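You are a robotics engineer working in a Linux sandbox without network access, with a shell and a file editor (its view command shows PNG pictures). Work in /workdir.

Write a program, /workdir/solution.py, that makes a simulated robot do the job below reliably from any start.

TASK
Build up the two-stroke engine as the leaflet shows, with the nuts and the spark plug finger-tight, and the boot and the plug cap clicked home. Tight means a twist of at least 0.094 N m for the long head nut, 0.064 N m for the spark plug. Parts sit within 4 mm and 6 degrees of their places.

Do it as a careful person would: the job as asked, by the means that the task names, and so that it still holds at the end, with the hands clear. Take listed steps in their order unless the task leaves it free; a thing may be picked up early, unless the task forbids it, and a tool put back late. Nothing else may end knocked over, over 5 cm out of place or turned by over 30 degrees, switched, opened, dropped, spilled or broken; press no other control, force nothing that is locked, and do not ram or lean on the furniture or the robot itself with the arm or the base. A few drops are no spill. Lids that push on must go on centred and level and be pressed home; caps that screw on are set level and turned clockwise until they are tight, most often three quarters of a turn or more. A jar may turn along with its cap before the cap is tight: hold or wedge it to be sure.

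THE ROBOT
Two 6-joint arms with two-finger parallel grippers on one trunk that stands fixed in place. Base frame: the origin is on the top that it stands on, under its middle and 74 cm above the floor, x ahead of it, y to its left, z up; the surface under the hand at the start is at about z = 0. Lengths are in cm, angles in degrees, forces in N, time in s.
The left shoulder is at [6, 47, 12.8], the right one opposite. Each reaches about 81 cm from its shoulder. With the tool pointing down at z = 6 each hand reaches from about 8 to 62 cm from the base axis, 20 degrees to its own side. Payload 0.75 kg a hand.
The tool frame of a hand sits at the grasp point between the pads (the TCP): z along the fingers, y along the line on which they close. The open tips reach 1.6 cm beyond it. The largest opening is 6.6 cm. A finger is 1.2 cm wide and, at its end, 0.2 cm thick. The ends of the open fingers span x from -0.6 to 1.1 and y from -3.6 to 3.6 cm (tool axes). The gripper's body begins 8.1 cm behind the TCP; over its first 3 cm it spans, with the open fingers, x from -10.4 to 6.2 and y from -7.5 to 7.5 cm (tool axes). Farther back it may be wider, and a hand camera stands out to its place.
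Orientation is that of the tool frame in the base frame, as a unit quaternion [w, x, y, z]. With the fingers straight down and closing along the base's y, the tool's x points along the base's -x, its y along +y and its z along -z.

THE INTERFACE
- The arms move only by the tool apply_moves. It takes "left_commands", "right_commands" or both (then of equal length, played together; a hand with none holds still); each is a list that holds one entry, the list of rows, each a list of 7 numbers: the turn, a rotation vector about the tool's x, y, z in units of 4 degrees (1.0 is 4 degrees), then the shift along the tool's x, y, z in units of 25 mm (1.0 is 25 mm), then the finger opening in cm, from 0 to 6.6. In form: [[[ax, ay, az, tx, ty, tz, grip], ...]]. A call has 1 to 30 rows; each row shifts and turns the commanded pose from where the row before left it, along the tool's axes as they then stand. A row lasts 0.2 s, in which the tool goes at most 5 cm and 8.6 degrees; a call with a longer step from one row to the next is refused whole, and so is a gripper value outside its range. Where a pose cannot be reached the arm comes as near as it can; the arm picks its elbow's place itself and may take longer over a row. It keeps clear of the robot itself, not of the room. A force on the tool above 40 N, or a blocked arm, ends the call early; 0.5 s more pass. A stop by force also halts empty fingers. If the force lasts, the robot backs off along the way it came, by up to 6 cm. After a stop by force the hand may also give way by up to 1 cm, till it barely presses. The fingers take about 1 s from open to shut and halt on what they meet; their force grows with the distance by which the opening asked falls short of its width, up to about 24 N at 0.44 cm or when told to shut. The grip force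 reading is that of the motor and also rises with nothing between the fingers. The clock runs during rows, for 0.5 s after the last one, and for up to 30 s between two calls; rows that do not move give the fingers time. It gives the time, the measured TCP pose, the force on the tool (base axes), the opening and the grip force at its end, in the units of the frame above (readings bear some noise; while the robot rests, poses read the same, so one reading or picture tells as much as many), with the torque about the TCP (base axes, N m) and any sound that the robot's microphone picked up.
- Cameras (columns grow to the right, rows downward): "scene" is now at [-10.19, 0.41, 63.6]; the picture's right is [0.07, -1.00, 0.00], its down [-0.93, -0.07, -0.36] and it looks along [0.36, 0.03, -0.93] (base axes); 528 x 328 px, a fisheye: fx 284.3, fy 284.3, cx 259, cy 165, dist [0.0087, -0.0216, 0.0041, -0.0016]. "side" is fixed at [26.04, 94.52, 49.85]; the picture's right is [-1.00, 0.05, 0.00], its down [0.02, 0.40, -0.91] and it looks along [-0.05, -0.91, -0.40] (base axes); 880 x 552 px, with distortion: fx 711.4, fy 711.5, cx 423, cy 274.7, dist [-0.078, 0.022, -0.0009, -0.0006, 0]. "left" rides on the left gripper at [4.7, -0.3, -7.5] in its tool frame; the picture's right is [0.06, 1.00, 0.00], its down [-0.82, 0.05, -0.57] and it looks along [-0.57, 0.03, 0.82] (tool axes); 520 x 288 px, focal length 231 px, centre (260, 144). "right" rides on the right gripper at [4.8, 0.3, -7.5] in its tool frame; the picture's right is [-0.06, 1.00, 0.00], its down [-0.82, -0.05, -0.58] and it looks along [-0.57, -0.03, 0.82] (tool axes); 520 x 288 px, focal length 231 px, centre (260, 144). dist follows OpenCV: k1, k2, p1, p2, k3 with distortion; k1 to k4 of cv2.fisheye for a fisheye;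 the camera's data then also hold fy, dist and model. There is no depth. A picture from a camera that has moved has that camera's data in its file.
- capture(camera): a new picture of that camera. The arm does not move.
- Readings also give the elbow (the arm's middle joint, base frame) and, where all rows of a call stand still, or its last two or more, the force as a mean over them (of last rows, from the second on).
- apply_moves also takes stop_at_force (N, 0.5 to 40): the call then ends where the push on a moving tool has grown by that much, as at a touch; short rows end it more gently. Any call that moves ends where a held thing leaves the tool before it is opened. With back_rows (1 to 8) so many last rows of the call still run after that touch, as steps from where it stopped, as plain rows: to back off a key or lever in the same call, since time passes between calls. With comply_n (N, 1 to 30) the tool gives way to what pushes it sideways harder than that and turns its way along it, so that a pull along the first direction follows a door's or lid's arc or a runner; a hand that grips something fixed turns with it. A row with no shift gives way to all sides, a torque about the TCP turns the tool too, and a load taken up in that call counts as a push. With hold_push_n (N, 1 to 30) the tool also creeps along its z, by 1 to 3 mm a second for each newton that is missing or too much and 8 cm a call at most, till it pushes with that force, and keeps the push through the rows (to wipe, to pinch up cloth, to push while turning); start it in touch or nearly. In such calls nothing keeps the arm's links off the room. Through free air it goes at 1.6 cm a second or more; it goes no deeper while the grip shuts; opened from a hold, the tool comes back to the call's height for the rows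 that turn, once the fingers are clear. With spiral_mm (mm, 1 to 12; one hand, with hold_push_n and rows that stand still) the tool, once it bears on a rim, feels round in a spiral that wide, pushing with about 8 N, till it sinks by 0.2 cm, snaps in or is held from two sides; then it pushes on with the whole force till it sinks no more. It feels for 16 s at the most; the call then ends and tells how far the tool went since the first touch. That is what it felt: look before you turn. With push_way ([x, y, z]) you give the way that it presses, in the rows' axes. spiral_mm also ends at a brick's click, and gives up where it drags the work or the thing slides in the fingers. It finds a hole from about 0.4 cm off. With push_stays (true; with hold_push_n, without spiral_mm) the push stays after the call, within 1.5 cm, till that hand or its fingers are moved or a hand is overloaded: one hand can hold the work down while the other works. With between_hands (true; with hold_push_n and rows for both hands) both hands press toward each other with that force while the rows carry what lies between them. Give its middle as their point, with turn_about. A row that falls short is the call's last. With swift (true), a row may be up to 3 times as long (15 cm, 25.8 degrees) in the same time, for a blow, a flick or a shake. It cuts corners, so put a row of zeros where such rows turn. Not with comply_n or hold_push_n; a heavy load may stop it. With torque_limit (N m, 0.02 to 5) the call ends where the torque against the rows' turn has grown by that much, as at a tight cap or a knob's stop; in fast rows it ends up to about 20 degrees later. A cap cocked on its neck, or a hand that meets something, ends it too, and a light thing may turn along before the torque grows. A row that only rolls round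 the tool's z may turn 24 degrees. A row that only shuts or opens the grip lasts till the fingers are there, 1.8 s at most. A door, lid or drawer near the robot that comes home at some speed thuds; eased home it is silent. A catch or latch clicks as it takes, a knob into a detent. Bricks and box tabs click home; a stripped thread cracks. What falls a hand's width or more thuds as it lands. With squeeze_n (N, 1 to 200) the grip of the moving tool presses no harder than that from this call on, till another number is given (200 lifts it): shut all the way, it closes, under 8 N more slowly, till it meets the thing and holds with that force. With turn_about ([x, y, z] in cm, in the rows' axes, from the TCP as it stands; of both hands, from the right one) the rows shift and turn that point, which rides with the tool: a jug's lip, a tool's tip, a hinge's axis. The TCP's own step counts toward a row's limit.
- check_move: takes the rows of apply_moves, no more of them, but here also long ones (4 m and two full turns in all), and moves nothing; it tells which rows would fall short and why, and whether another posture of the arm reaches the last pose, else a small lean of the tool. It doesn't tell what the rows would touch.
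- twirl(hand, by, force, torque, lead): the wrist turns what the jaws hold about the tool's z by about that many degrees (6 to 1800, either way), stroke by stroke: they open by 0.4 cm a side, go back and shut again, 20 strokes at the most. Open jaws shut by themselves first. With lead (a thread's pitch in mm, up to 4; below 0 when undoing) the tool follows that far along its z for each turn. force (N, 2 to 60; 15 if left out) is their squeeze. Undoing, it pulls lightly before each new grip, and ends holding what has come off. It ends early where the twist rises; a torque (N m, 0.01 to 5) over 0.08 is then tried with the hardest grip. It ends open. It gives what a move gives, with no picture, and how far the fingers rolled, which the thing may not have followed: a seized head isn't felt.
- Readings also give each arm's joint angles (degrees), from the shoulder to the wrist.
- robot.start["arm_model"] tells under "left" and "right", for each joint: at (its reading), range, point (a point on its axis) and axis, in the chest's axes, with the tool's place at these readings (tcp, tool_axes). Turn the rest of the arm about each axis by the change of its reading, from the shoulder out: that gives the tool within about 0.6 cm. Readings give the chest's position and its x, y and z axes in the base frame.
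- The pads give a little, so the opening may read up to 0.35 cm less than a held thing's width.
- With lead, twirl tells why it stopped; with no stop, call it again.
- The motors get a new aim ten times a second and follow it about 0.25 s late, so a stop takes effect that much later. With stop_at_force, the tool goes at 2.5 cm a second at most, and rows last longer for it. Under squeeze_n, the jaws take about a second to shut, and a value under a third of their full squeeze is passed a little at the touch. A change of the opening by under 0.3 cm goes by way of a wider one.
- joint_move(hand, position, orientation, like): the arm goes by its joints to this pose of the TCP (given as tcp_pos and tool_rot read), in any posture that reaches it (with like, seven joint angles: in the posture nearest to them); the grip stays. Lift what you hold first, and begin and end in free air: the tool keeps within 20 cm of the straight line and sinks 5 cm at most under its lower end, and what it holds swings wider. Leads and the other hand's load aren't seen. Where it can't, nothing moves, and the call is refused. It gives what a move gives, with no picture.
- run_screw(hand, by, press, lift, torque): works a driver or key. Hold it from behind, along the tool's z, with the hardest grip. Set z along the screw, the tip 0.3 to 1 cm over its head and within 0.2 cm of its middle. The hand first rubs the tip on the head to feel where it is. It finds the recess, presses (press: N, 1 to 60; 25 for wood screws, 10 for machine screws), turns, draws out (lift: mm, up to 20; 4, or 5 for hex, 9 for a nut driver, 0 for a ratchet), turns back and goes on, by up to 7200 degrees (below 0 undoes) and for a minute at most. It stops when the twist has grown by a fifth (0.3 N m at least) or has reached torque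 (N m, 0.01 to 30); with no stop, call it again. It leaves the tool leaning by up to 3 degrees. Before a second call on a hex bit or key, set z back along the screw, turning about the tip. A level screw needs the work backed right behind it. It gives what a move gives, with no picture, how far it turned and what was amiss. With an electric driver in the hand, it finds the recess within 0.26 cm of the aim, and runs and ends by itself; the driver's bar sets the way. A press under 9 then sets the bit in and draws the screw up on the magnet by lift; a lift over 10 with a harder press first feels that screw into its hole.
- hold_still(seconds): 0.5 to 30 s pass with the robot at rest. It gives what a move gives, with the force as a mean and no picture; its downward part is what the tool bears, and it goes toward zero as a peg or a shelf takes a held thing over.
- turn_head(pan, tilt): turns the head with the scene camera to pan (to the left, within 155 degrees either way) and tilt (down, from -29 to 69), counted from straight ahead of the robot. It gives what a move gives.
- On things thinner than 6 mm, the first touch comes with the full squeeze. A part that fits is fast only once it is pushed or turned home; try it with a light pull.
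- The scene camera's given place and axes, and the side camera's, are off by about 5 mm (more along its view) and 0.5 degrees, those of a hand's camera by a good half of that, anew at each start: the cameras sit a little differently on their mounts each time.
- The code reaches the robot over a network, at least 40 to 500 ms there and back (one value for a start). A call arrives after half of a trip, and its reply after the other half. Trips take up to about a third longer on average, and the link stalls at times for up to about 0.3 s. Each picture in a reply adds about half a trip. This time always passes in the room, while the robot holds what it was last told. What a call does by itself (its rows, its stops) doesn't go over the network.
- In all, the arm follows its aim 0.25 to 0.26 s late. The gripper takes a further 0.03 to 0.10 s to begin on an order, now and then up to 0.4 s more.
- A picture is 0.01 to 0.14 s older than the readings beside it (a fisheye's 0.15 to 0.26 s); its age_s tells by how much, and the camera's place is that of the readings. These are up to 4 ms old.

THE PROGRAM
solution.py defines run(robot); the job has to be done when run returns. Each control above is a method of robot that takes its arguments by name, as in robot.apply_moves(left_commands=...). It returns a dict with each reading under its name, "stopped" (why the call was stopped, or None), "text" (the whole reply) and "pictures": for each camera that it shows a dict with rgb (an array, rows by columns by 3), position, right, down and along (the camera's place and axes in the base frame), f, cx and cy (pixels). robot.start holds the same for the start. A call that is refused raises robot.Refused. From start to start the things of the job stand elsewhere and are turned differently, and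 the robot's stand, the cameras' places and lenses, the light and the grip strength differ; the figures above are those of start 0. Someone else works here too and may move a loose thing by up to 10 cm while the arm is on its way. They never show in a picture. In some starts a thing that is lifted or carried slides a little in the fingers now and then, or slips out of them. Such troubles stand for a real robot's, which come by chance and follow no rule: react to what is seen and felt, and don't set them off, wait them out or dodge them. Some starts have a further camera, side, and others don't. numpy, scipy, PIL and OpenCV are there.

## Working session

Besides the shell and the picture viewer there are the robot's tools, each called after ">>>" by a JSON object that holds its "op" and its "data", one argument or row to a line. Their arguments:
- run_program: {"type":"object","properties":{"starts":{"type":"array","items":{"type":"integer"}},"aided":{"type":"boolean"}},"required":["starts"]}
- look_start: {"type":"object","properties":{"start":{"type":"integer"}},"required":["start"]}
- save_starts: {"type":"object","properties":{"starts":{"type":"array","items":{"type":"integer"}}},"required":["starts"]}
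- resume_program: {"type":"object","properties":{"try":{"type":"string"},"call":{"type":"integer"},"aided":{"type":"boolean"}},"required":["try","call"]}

Start 0 reads:
clock: 0.0
left_tcp_pos: [29.98, 47.05, 32.41]
left_tool_rot: [-0.008, 0.001, 1.0, -0.001]
left_wrist_force: [-0.4, -0.1, 0.4]
left_ft_torque: [-0.01, -0.05, -0.02]
left_grip_width: 6.61
left_grasp_force: 0.1
left_joint angles: [-0.2, -19.1, 0.0, 91.1, 0.1, 109.0, -0.3]
left_elbow: [1.76, 47.19, 42.93]
right_tcp_pos: [27.99, -21.64, 31.57]
right_tool_rot: [-0.007, -0.003, 1.0, -0.007]
right_wrist_force: [-0.2, 0.9, 0.0]
right_ft_torque: [0.05, 0.03, -0.04]
right_grip_width: 6.59
right_grasp_force: 0.0
right_joint angles: [49.0, -1.4, 0.0, 74.8, 0.1, 107.8, 48.7]
right_elbow: [9.27, -43.47, 42.82]
chest position: [0.0, -0.01, 12.81]
chest axes: [[1.0, 0.0004, 0.0], [-0.0004, 1.0, 0.0], [0.0, 0.0, 1.0]]
head pan, tilt: [4.1, 68.8]
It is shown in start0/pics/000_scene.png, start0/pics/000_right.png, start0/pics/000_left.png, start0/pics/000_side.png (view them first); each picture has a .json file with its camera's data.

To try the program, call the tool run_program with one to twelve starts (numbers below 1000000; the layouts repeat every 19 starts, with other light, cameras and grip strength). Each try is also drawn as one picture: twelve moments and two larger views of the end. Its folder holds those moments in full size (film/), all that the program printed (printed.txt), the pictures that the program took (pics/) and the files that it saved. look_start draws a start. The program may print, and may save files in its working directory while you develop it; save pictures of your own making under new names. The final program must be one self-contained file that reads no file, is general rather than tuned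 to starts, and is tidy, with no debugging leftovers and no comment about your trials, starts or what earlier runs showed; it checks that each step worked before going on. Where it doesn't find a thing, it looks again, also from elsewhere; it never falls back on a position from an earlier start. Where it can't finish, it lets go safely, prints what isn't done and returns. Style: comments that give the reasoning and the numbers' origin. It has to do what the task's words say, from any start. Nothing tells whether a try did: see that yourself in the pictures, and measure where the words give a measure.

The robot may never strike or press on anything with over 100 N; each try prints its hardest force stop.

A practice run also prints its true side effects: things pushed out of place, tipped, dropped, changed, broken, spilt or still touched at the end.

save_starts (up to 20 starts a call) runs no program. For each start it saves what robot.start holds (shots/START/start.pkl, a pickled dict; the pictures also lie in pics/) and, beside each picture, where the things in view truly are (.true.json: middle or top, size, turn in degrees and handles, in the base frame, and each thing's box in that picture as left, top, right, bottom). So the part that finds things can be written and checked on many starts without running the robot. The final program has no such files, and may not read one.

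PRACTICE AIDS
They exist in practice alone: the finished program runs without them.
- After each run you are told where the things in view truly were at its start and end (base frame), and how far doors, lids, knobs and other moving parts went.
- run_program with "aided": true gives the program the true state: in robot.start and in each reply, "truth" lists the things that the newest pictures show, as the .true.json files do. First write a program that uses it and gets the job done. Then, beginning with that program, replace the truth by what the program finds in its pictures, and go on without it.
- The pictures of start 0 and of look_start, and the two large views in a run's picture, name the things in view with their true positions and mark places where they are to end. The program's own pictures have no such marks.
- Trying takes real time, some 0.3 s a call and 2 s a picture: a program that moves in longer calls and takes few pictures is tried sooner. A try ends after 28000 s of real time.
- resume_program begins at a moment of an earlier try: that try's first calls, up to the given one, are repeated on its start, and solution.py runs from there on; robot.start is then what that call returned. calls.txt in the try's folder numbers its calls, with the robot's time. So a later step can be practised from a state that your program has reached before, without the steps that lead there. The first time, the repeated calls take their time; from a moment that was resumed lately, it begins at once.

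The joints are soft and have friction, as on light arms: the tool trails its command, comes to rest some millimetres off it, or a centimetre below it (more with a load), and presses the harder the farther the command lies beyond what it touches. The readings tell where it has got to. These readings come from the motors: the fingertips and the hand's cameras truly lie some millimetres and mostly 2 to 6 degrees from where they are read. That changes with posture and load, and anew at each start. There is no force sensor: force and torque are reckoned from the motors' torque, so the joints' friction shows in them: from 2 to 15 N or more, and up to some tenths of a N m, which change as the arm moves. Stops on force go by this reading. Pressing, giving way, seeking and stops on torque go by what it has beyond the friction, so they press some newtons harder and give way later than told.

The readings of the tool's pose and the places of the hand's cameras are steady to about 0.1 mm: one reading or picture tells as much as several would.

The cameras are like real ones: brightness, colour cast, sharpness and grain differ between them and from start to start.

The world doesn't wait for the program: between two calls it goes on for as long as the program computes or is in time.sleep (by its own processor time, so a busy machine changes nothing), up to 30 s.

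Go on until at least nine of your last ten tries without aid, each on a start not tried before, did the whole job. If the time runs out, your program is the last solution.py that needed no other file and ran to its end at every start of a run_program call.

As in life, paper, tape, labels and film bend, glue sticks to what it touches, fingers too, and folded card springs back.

```bash
cd /workdir; ls -laR . | head -50; nproc; free -g; python3 -c "import cv2, numpy, scipy; print(cv2.__version__, numpy.__version__, scipy.__version__)"; for f in start0/pics/*.json; do echo $f; cat $f; echo; done
```

```text
.:
total 16
drwxr-xr-x  4 agent agent 4096 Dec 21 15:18 .
drwxr-xr-x 22 root  root  4096 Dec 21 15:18 ..
drwxr-xr-x  2 agent agent 4096 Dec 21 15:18 pics
drwxr-xr-x  3 agent agent 4096 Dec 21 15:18 start0

./pics:
total 8
drwxr-xr-x 2 agent agent 4096 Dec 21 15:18 .
drwxr-xr-x 4 agent agent 4096 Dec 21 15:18 ..

./start0:
total 12
drwxr-xr-x 3 agent agent 4096 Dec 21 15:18 .
drwxr-xr-x 4 agent agent 4096 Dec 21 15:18 ..
drwxr-xr-x 2 agent agent 4096 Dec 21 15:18 pics

./start0/pics:
total 1308
drwxr-xr-x 2 agent agent   4096 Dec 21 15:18 .
drwxr-xr-x 3 agent agent   4096 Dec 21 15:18 ..
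-rw-r--r-- 1 agent agent    193 Jan  1  1970 000_left.json
-rw-r--r-- 1 agent agent 194298 Jan  1  1970 000_left.png
-rw-r--r-- 1 agent agent    197 Jan  1  1970 000_right.json
-rw-r--r-- 1 agent agent 219540 Jan  1  1970 000_right.png
-rw-r--r-- 1 agent agent    270 Jan  1  1970 000_scene.json
-rw-r--r-- 1 agent agent 254671 Jan  1  1970 000_scene.png
-rw-r--r-- 1 agent agent    273 Jan  1  1970 000_side.json
-rw-r--r-- 1 agent agent 638819 Jan  1  1970 000_side.png
2
               total        used        free      shared  buff/cache   available
Mem:               3           0           3           0           0           3
Swap:              0           0           0
4.12.0 2.3.5 1.16.1
start0/pics/000_left.json
{"position": [25.38, 46.8, 39.94], "right": [-0.0584, 0.9983, -0.002], "down": [0.8257, 0.0494, 0.562], "along": [0.5611, 0.0312, -0.8271], "f": 230.8, "cx": 260.0, "cy": 144.0, "age_s": 0.047}
start0/pics/000_right.json
{"position": [23.27, -21.27, 39.12], "right": [0.0547, 0.9984, -0.0156], "down": [0.8243, -0.0363, 0.5649], "along": [0.5634, -0.0438, -0.825], "f": 230.8, "cx": 260.0, "cy": 144.0, "age_s": 0.034}
start0/pics/000_scene.json
{"position": [-10.19, 0.41, 63.6], "right": [0.0711, -0.9975, 0.0], "down": [-0.9297, -0.0663, -0.3624], "along": [0.3614, 0.0258, -0.932], "f": 284.3, "cx": 259.0, "cy": 165.0, "fy": 284.3, "dist": [0.0087, -0.0216, 0.0041, -0.0016], "model": "fisheye", "age_s": 0.195}
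start0/pics/000_side.json
{"position": [26.04, 94.52, 49.85], "right": [-0.9986, 0.0537, 0.0], "down": [0.0217, 0.4033, -0.9148], "along": [-0.0491, -0.9135, -0.4038], "f": 711.4, "cx": 423.0, "cy": 274.7, "fy": 711.5, "dist": [-0.078, 0.022, -0.0009, -0.0006, 0], "model": "radial", "age_s": 0.038}
```

View /workdir/start0/pics/000_scene.png

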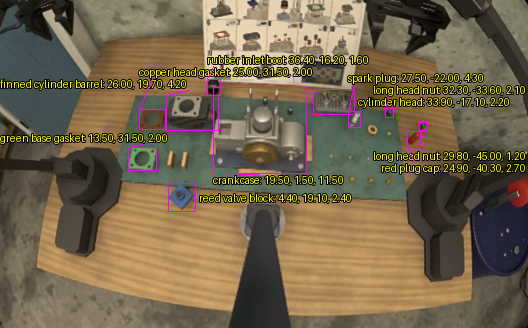

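View /workdir/start0/pics/000_right.png

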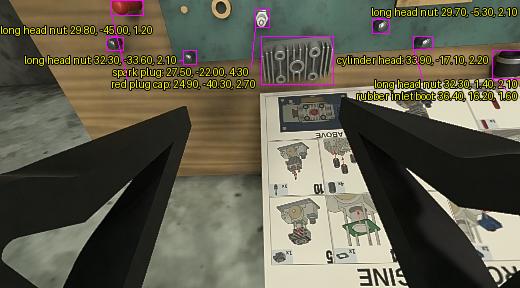

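View /workdir/start0/pics/000_left.png

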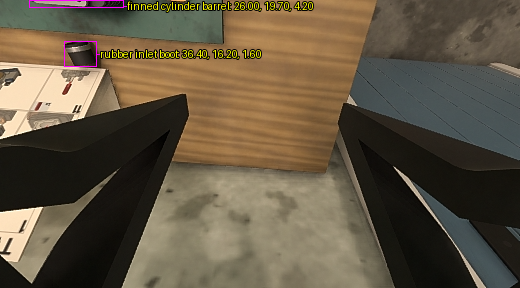

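View /workdir/start0/pics/000_side.png

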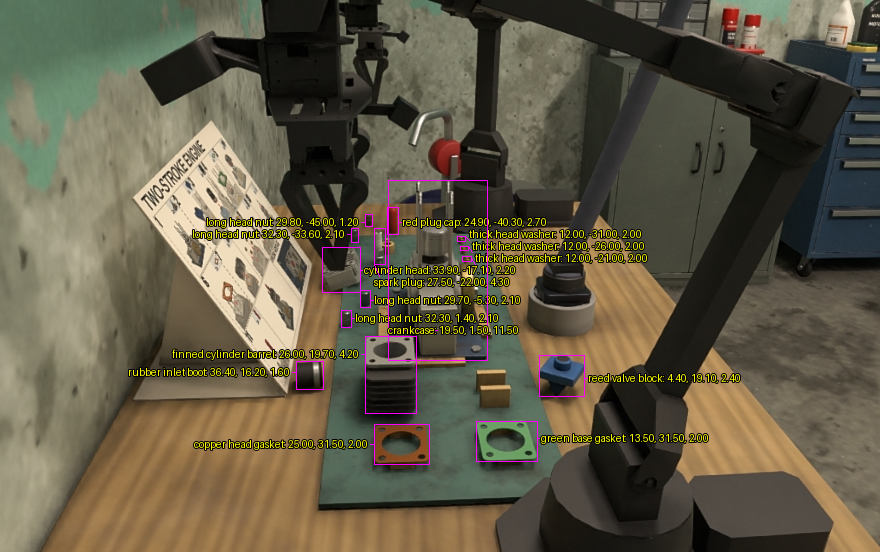

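>>> {"op": "save_starts", "data": {
  "starts": [0,1,2,3,4,5,6,7,8,9,10,11,12,13,14,15,16,17,18]
}}

```text
shots/0: start.pkl, pics/000_scene.true.json, pics/000_right.true.json, pics/000_left.true.json, pics/000_side.true.json
shots/1: start.pkl, pics/000_scene.true.json, pics/000_right.true.json, pics/000_left.true.json, pics/000_side.true.json
shots/2: start.pkl, pics/000_scene.true.json, pics/000_right.true.json, pics/000_left.true.json, pics/000_side.true.json
shots/3: start.pkl, pics/000_scene.true.json, pics/000_right.true.json, pics/000_left.true.json, pics/000_side.true.json
shots/4: start.pkl, pics/000_scene.true.json, pics/000_right.true.json, pics/000_left.true.json, pics/000_side.true.json
shots/5: start.pkl, pics/000_scene.true.json, pics/000_right.true.json, pics/000_left.true.json, pics/000_side.true.json
shots/6: start.pkl, pics/000_scene.true.json, pics/000_right.true.json, pics/000_left.true.json, pics/000_side.true.json
shots/7: start.pkl, pics/000_scene.true.json, pics/000_right.true.json, pics/000_left.true.json, pics/000_side.true.json
shots/8: start.pkl, pics/000_scene.true.json, pics/000_right.true.json, pics/000_left.true.json, pics/000_side.true.json
shots/9: start.pkl, pics/000_scene.true.json, pics/000_right.true.json, pics/000_left.true.json, pics/000_side.true.json
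shots/10: start.pkl, pics/000_scene.true.json, pics/000_right.true.json, pics/000_left.true.json, pics/000_side.true.json
shots/11: start.pkl, pics/000_scene.true.json, pics/000_right.true.json, pics/000_left.true.json, pics/000_side.true.json
shots/12: start.pkl, pics/000_scene.true.json, pics/000_right.true.json, pics/000_left.true.json, pics/000_side.true.json
shots/13: start.pkl, pics/000_scene.true.json, pics/000_right.true.json, pics/000_left.true.json, pics/000_side.true.json
shots/14: start.pkl, pics/000_scene.true.json, pics/000_right.true.json, pics/000_left.true.json, pics/000_side.true.json
shots/15: start.pkl, pics/000_scene.true.json, pics/000_right.true.json, pics/000_left.true.json, pics/000_side.true.json
shots/16: start.pkl, pics/000_scene.true.json, pics/000_right.true.json, pics/000_left.true.json, pics/000_side.true.json
shots/17: start.pkl, pics/000_scene.true.json, pics/000_right.true.json, pics/000_left.true.json, pics/000_side.true.json
shots/18: start.pkl, pics/000_scene.true.json, pics/000_right.true.json, pics/000_left.true.json, pics/000_side.true.json
```

>>> {"op": "look_start", "data": {
  "start": 1
}}

```text
clock: 0.0
left_tcp_pos: [30.02, 46.91, 32.37]
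left_tool_rot: [-0.01, 0.0, 1.0, 0.001]
left_wrist_force: [-0.8, -0.5, 0.0]
left_ft_torque: [0.0, -0.06, 0.01]
left_grip_width: 6.59
left_grasp_force: 0.1
left_joint angles: [0.3, -19.0, 0.0, 91.1, -0.1, 109.0, 0.2]
left_elbow: [2.05, 46.73, 42.9]
right_tcp_pos: [26.49, -11.45, 31.49]
right_tool_rot: [-0.005, -0.004, 1.0, -0.009]
right_wrist_force: [-0.8, 0.2, 0.1]
right_ft_torque: [0.0, -0.01, 0.01]
right_grip_width: 6.63
right_grasp_force: 0.0
right_joint angles: [60.0, 15.3, 0.0, 52.6, 0.1, 113.3, 59.6]
right_elbow: [12.56, -35.15, 40.15]
chest position: [0.0, -0.02, 12.81]
chest axes: [[1.0, 0.0, 0.0], [0.0, 1.0, 0.0], [0.0, 0.0, 1.0]]
head pan, tilt: [5.9, 66.0]
pictures: runs/002_start1/pics/000_scene.png, runs/002_start1/pics/000_right.png, runs/002_start1/pics/000_left.png, runs/002_start1/pics/000_side.png
```

```bash
cd /workdir; ls shots/0 shots/0/pics; cat shots/0/pics/000_scene.true.json; echo; cat shots/0/pics/000_side.true.json; python3 -c "
import pickle
d=pickle.load(open('shots/0/start.pkl','rb'))
for k,v in d.items():
    if k=='pictures':
        for c,p in v.items(): print(c,{a:(b if a!='rgb' else b.shape) for a,b in p.items()})
    else: print(k,':',v)
"
```

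```text
shots/0:
pics
start.pkl

shots/0/pics:
000_left.json
000_left.png
000_left.true.json
000_right.json
000_right.png
000_right.true.json
000_scene.json
000_scene.png
000_scene.true.json
000_side.json
000_side.png
000_side.true.json
{"time_s": 0.0, "things": [{"name": "green base gasket", "centre": [13.5, 31.5, 2.0], "size": [7.0, 5.8, 0.2], "yaw": -90.0, "tilt": 0, "foot_top_z": [1.9, 2.1], "box": [128, 147, 156, 170]}, {"name": "finned cylinder barrel", "centre": [26.0, 19.7, 4.2], "size": [12.0, 5.8, 6.6], "yaw": -90.0, "tilt": 0, "foot_top_z": [0.9, 7.5], "box": [166, 95, 218, 130]}, {"name": "copper head gasket", "centre": [25.0, 31.5, 2.0], "size": [6.6, 5.8, 0.2], "yaw": -90.0, "tilt": 0, "foot_top_z": [1.9, 2.1], "box": [139, 109, 165, 129]}, {"name": "cylinder head", "centre": [33.9, -17.1, 2.2], "size": [10.4, 5.8, 2.8], "yaw": 92.0, "tilt": 17, "foot_top_z": [0.0, 4.5], "box": [313, 89, 354, 114]}, {"name": "thick head washer", "centre": [12.0, -21.0, 2.0], "size": [1.5, 1.5, 0.3], "yaw": -90.0, "tilt": 0, "foot_top_z": [1.8, 2.1]}, {"name": "thick head washer", "centre": [12.0, -26.0, 2.0], "size": [1.5, 1.5, 0.3], "yaw": -90.0, "tilt": 0, "foot_top_z": [1.8, 2.1]}, {"name": "thick head washer", "centre": [12.0, -31.0, 2.0], "size": [1.5, 1.5, 0.3], "yaw": -90.0, "tilt": 0, "foot_top_z": [1.8, 2.1]}, {"name": "reed valve block", "centre": [4.4, 19.1, 2.4], "size": [4.6, 4.4, 4.8], "yaw": -33.0, "tilt": 0, "foot_top_z": [0.0, 4.8], "box": [168, 183, 195, 211]}, {"name": "long head nut", "centre": [29.7, -5.3, 2.1], "size": [1.3, 1.5, 2.3], "yaw": -34.0, "tilt": 0, "foot_top_z": [0.9, 3.2]}, {"name": "long head nut", "centre": [32.3, -33.6, 2.1], "size": [1.3, 1.5, 2.3], "yaw": -28.0, "tilt": 0, "foot_top_z": [0.9, 3.2], "box": [385, 108, 393, 117]}, {"name":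 "long head nut", "centre": [32.3, 1.4, 2.1], "size": [1.3, 1.5, 2.3], "yaw": 21.0, "tilt": 0, "foot_top_z": [0.9, 3.2]}, {"name": "long head nut", "centre": [29.8, -45.0, 1.2], "size": [1.3, 1.5, 2.3], "yaw": -26.0, "tilt": 0, "foot_top_z": [0.0, 2.3], "box": [419, 122, 427, 130]}, {"name": "spark plug", "centre": [27.5, -22.0, 4.3], "size": [1.9, 1.9, 6.7], "yaw": -5.0, "tilt": 0, "foot_top_z": [0.9, 7.6], "box": [348, 111, 360, 127]}, {"name": "red plug cap", "centre": [24.9, -40.3, 2.7], "size": [1.9, 1.9, 5.3], "yaw": -144.0, "tilt": 0, "foot_top_z": [0.0, 5.3], "box": [407, 131, 421, 145]}, {"name": "rubber inlet boot", "centre": [36.4, 16.2, 1.6], "size": [3.3, 3.1, 3.2], "yaw": 97.0, "tilt": 90, "foot_top_z": [-0.7, 3.8], "box": [207, 79, 220, 95]}, {"name": "crankcase", "centre": [19.5, 1.5, 11.5], "size": [22.0, 13.0, 21.2], "yaw": -90.0, "tilt": 0, "foot_top_z": [0.9, 22.1], "box": [213, 87, 306, 173]}]}
{"time_s": 0.0, "things": [{"name": "green base gasket", "centre": [13.5, 31.5, 2.0], "size": [7.0, 5.8, 0.2], "yaw": -90.0, "tilt": 0, "foot_top_z": [1.9, 2.1], "box": [476, 421, 537, 461]}, {"name": "finned cylinder barrel", "centre": [26.0, 19.7, 4.2], "size": [12.0, 5.8, 6.6], "yaw": -90.0, "tilt": 0, "foot_top_z": [0.9, 7.5], "box": [365, 336, 416, 413]}, {"name": "copper head gasket", "centre": [25.0, 31.5, 2.0], "size": [6.6, 5.8, 0.2], "yaw": -90.0, "tilt": 0, "foot_top_z": [1.9, 2.1], "box": [374, 424, 429, 464]}, {"name": "cylinder head", "centre": [33.9, -17.1, 2.2], "size": [10.4, 5.8, 2.8], "yaw": 92.0, "tilt": 17, "foot_top_z": [0.0, 4.5], "box": [322, 247, 360, 292]}, {"name": "thick head washer", "centre": [12.0, -21.0, 2.0], "size": [1.5, 1.5, 0.3], "yaw": -90.0, "tilt": 0, "foot_top_z": [1.8, 2.1], "box": [462, 256, 471, 261]}, {"name": "thick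 head washer", "centre": [12.0, -26.0, 2.0], "size": [1.5, 1.5, 0.3], "yaw": -90.0, "tilt": 0, "foot_top_z": [1.8, 2.1], "box": [460, 246, 468, 250]}, {"name": "thick head washer", "centre": [12.0, -31.0, 2.0], "size": [1.5, 1.5, 0.3], "yaw": -90.0, "tilt": 0, "foot_top_z": [1.8, 2.1], "box": [457, 236, 465, 241]}, {"name": "reed valve block", "centre": [4.4, 19.1, 2.4], "size": [4.6, 4.4, 4.8], "yaw": -33.0, "tilt": 0, "foot_top_z": [0.0, 4.8], "box": [539, 355, 584, 396]}, {"name": "long head nut", "centre": [29.7, -5.3, 2.1], "size": [1.3, 1.5, 2.3], "yaw": -34.0, "tilt": 0, "foot_top_z": [0.9, 3.2], "box": [360, 290, 370, 307]}, {"name": "long head nut", "centre": [32.3, -33.6, 2.1], "size": [1.3, 1.5, 2.3], "yaw": -28.0, "tilt": 0, "foot_top_z": [0.9, 3.2], "box": [351, 228, 358, 242]}, {"name": "long head nut", "centre": [32.3, 1.4, 2.1], "size": [1.3, 1.5, 2.3], "yaw": 21.0, "tilt": 0, "foot_top_z": [0.9, 3.2], "box": [341, 310, 351, 327]}, {"name": "long head nut", "centre": [29.8, -45.0, 1.2], "size": [1.3, 1.5, 2.3], "yaw": -26.0, "tilt": 0, "foot_top_z": [0.0, 2.3], "box": [365, 214, 372, 226]}, {"name": "spark plug", "centre": [27.5, -22.0, 4.3], "size": [1.9, 1.9, 6.7], "yaw": -5.0, "tilt": 0, "foot_top_z": [0.9, 7.6], "box": [374, 228, 385, 264]}, {"name": "red plug cap", "centre": [24.9, -40.3, 2.7], "size": [1.9, 1.9, 5.3], "yaw": -144.0, "tilt": 0, "foot_top_z": [0.0, 5.3], "box": [387, 207, 398, 234]}, {"name": "rubber inlet boot", "centre": [36.4, 16.2, 1.6], "size": [3.3, 3.1, 3.2], "yaw": 97.0, "tilt": 90, "foot_top_z": [-0.7, 3.8], "box": [296, 361, 323, 389]}, {"name": "crankcase", "centre": [19.5, 1.5, 11.5], "size": [22.0, 13.0, 21.2], "yaw": -90.0, "tilt": 0, "foot_top_z": [0.9, 22.1], "box": [388, 180, 487, 360]}]}stopped : None
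text : clock: 0.0
left_tcp_pos: [29.98, 47.05, 32.41]
left_tool_rot: [-0.008, 0.001, 1.0, -0.001]
left_wrist_force: [-0.4, -0.1, 0.4]
left_ft_torque: [-0.01, -0.05, -0.02]
left_grip_width: 6.61
left_grasp_force: 0.1
left_joint angles: [-0.2, -19.1, 0.0, 91.1, 0.1, 109.0, -0.3]
left_elbow: [1.76, 47.19, 42.93]
right_tcp_pos: [27.99, -21.64, 31.57]
right_tool_rot: [-0.007, -0.003, 1.0, -0.007]
right_wrist_force: [-0.2, 0.9, 0.0]
right_ft_torque: [0.05, 0.03, -0.04]
right_grip_width: 6.59
right_grasp_force: 0.0
right_joint angles: [49.0, -1.4, 0.0, 74.8, 0.1, 107.8, 48.7]
right_elbow: [9.27, -43.47, 42.82]
chest position: [0.0, -0.01, 12.81]
chest axes: [[1.0, 0.0004, 0.0], [-0.0004, 1.0, 0.0], [0.0, 0.0, 1.0]]
head pan, tilt: [4.1, 68.8]
clock : 0.0
left_tcp_pos : [29.98, 47.05, 32.41]
left_tool_rot : [-0.008, 0.001, 1.0, -0.001]
left_wrist_force : [-0.4, -0.1, 0.4]
left_ft_torque : [-0.01, -0.05, -0.02]
left_grip_width : 6.61
left_grasp_force : 0.1
left_joint angles : [-0.2, -19.1, 0.0, 91.1, 0.1, 109.0, -0.3]
left_elbow : [1.76, 47.19, 42.93]
right_tcp_pos : [27.99, -21.64, 31.57]
right_tool_rot : [-0.007, -0.003, 1.0, -0.007]
right_wrist_force : [-0.2, 0.9, 0.0]
right_ft_torque : [0.05, 0.03, -0.04]
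right_grip_width : 6.59
right_grasp_force : 0.0
right_joint angles : [49.0, -1.4, 0.0, 74.8, 0.1, 107.8, 48.7]
right_elbow : [9.27, -43.47, 42.82]
chest position : [0.0, -0.01, 12.81]
chest axes : [[1.0, 0.0004, 0.0], [-0.0004, 1.0, 0.0], [0.0, 0.0, 1.0]]
head pan, tilt : [4.1, 68.8]
scene {'position': array([-10.19,   0.41,  63.6 ]), 'right': array([ 0.0711, -0.9975,  0.    ]), 'down': array([-0.9297, -0.0663, -0.3624]), 'along': array([ 0.3614,  0.0258, -0.932 ]), 'f': 284.3, 'cx': 259.0, 'cy': 165.0, 'fy': 284.3, 'dist': array([ 0.0087, -0.0216,  0.0041, -0.0016]), 'model': 'fisheye', 'age_s': 0.195, 'rgb': (328, 528, 3)}
right {'position': array([ 23.27, -21.27,  39.12]), 'right': array([ 0.0547,  0.9984, -0.0156]), 'down': array([ 0.8243, -0.0363,  0.5649]), 'along': array([ 0.5634, -0.0438, -0.825 ]), 'f': 230.8, 'cx': 260.0, 'cy': 144.0, 'age_s': 0.034, 'rgb': (288, 520, 3)}
left {'position': array([25.38, 46.8 , 39.94]), 'right': array([-0.0584,  0.9983, -0.002 ]), 'down': array([0.8257, 0.0494, 0.562 ]), 'along': array([ 0.5611,  0.0312, -0.8271]), 'f': 230.8, 'cx': 260.0, 'cy': 144.0, 'age_s': 0.047, 'rgb': (288, 520, 3)}
side {'position': array([26.04, 94.52, 49.85]), 'right': array([-0.9986,  0.0537,  0.    ]), 'down': array([ 0.0217,  0.4033, -0.9148]), 'along': array([-0.0491, -0.9135, -0.4038]), 'f': 711.4, 'cx': 423.0, 'cy': 274.7, 'fy': 711.5, 'dist': array([-0.078 ,  0.022 , -0.0009, -0.0006,  0.    ]), 'model': 'radial', 'age_s': 0.038, 'rgb': (552, 880, 3)}
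arm_model : {'left': {'at': [-0.19, -19.1, 0.0, 91.07, 0.14, 108.98, -0.3], 'range': [[-175.0, 175.0], [-104.0, 70.0], [0.0, 0.0], [2.0, 178.0], [-175.0, 175.0], [-105.0, 126.0], [-175.0, 175.0]], 'point': [[6.0, 47.0, -4.8], [6.0, 47.0, 0.0], [6.0, 47.0, 0.0], [1.81, 46.99, 30.3], [20.83, 47.05, 36.49], [30.33, 47.08, 39.59], [30.16, 47.06, 29.12]], 'axis': [[0.0, 0.0, -1.0], [-0.0033, 1.0, 0.0], [0.0, 0.0, 0.0], [-0.0033, 1.0, 0.0], [-0.9509, -0.0032, -0.3096], [-0.0026, 1.0, -0.0024], [0.0164, 0.0024, 0.9999]], 'slides': [False, False, False, False, False, False, False], 'tcp': [30.01, 47.03, 19.62], 'tool_axes': [[-0.9999, 0.0019, 0.0156], [0.0019, 1.0, -0.0024], [-0.0157, -0.0024, -0.9999]]}, 'right': {'at': [49.04, -1.44, 0.0, 74.78, 0.06, 107.82, 48.75], 'range': [[-175.0, 175.0], [-104.0, 70.0], [0.0, 0.0], [2.0, 178.0], [-175.0, 175.0], [-105.0, 126.0], [-175.0, 175.0]], 'point': [[6.0, -47.0, -4.8], [6.0, -47.0, 0.0], [6.0, -47.0, 0.0], [9.41, -43.07, 30.14], [21.97, -28.61, 35.88], [28.25, -21.37, 38.75], [28.1, -21.52, 28.28]], 'axis': [[0.0, 0.0, 1.0], [-0.7552, 0.6555, 0.0], [0.0, 0.0, 0.0], [-0.7552, 0.6555, 0.0], [0.628, 0.7235, 0.2868], [-0.7554, 0.6553, 0.001], [-0.0139, -0.0145, -0.9998]], 'slides': [False, False, False, False, False, False, False], 'tcp': [27.97, -21.66, 18.78], 'tool_axes': [[-0.9999, -0.0046, 0.0132], [-0.0047, 0.9999, -0.0144], [-0.0131, -0.0145, -0.9998]]}}
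```

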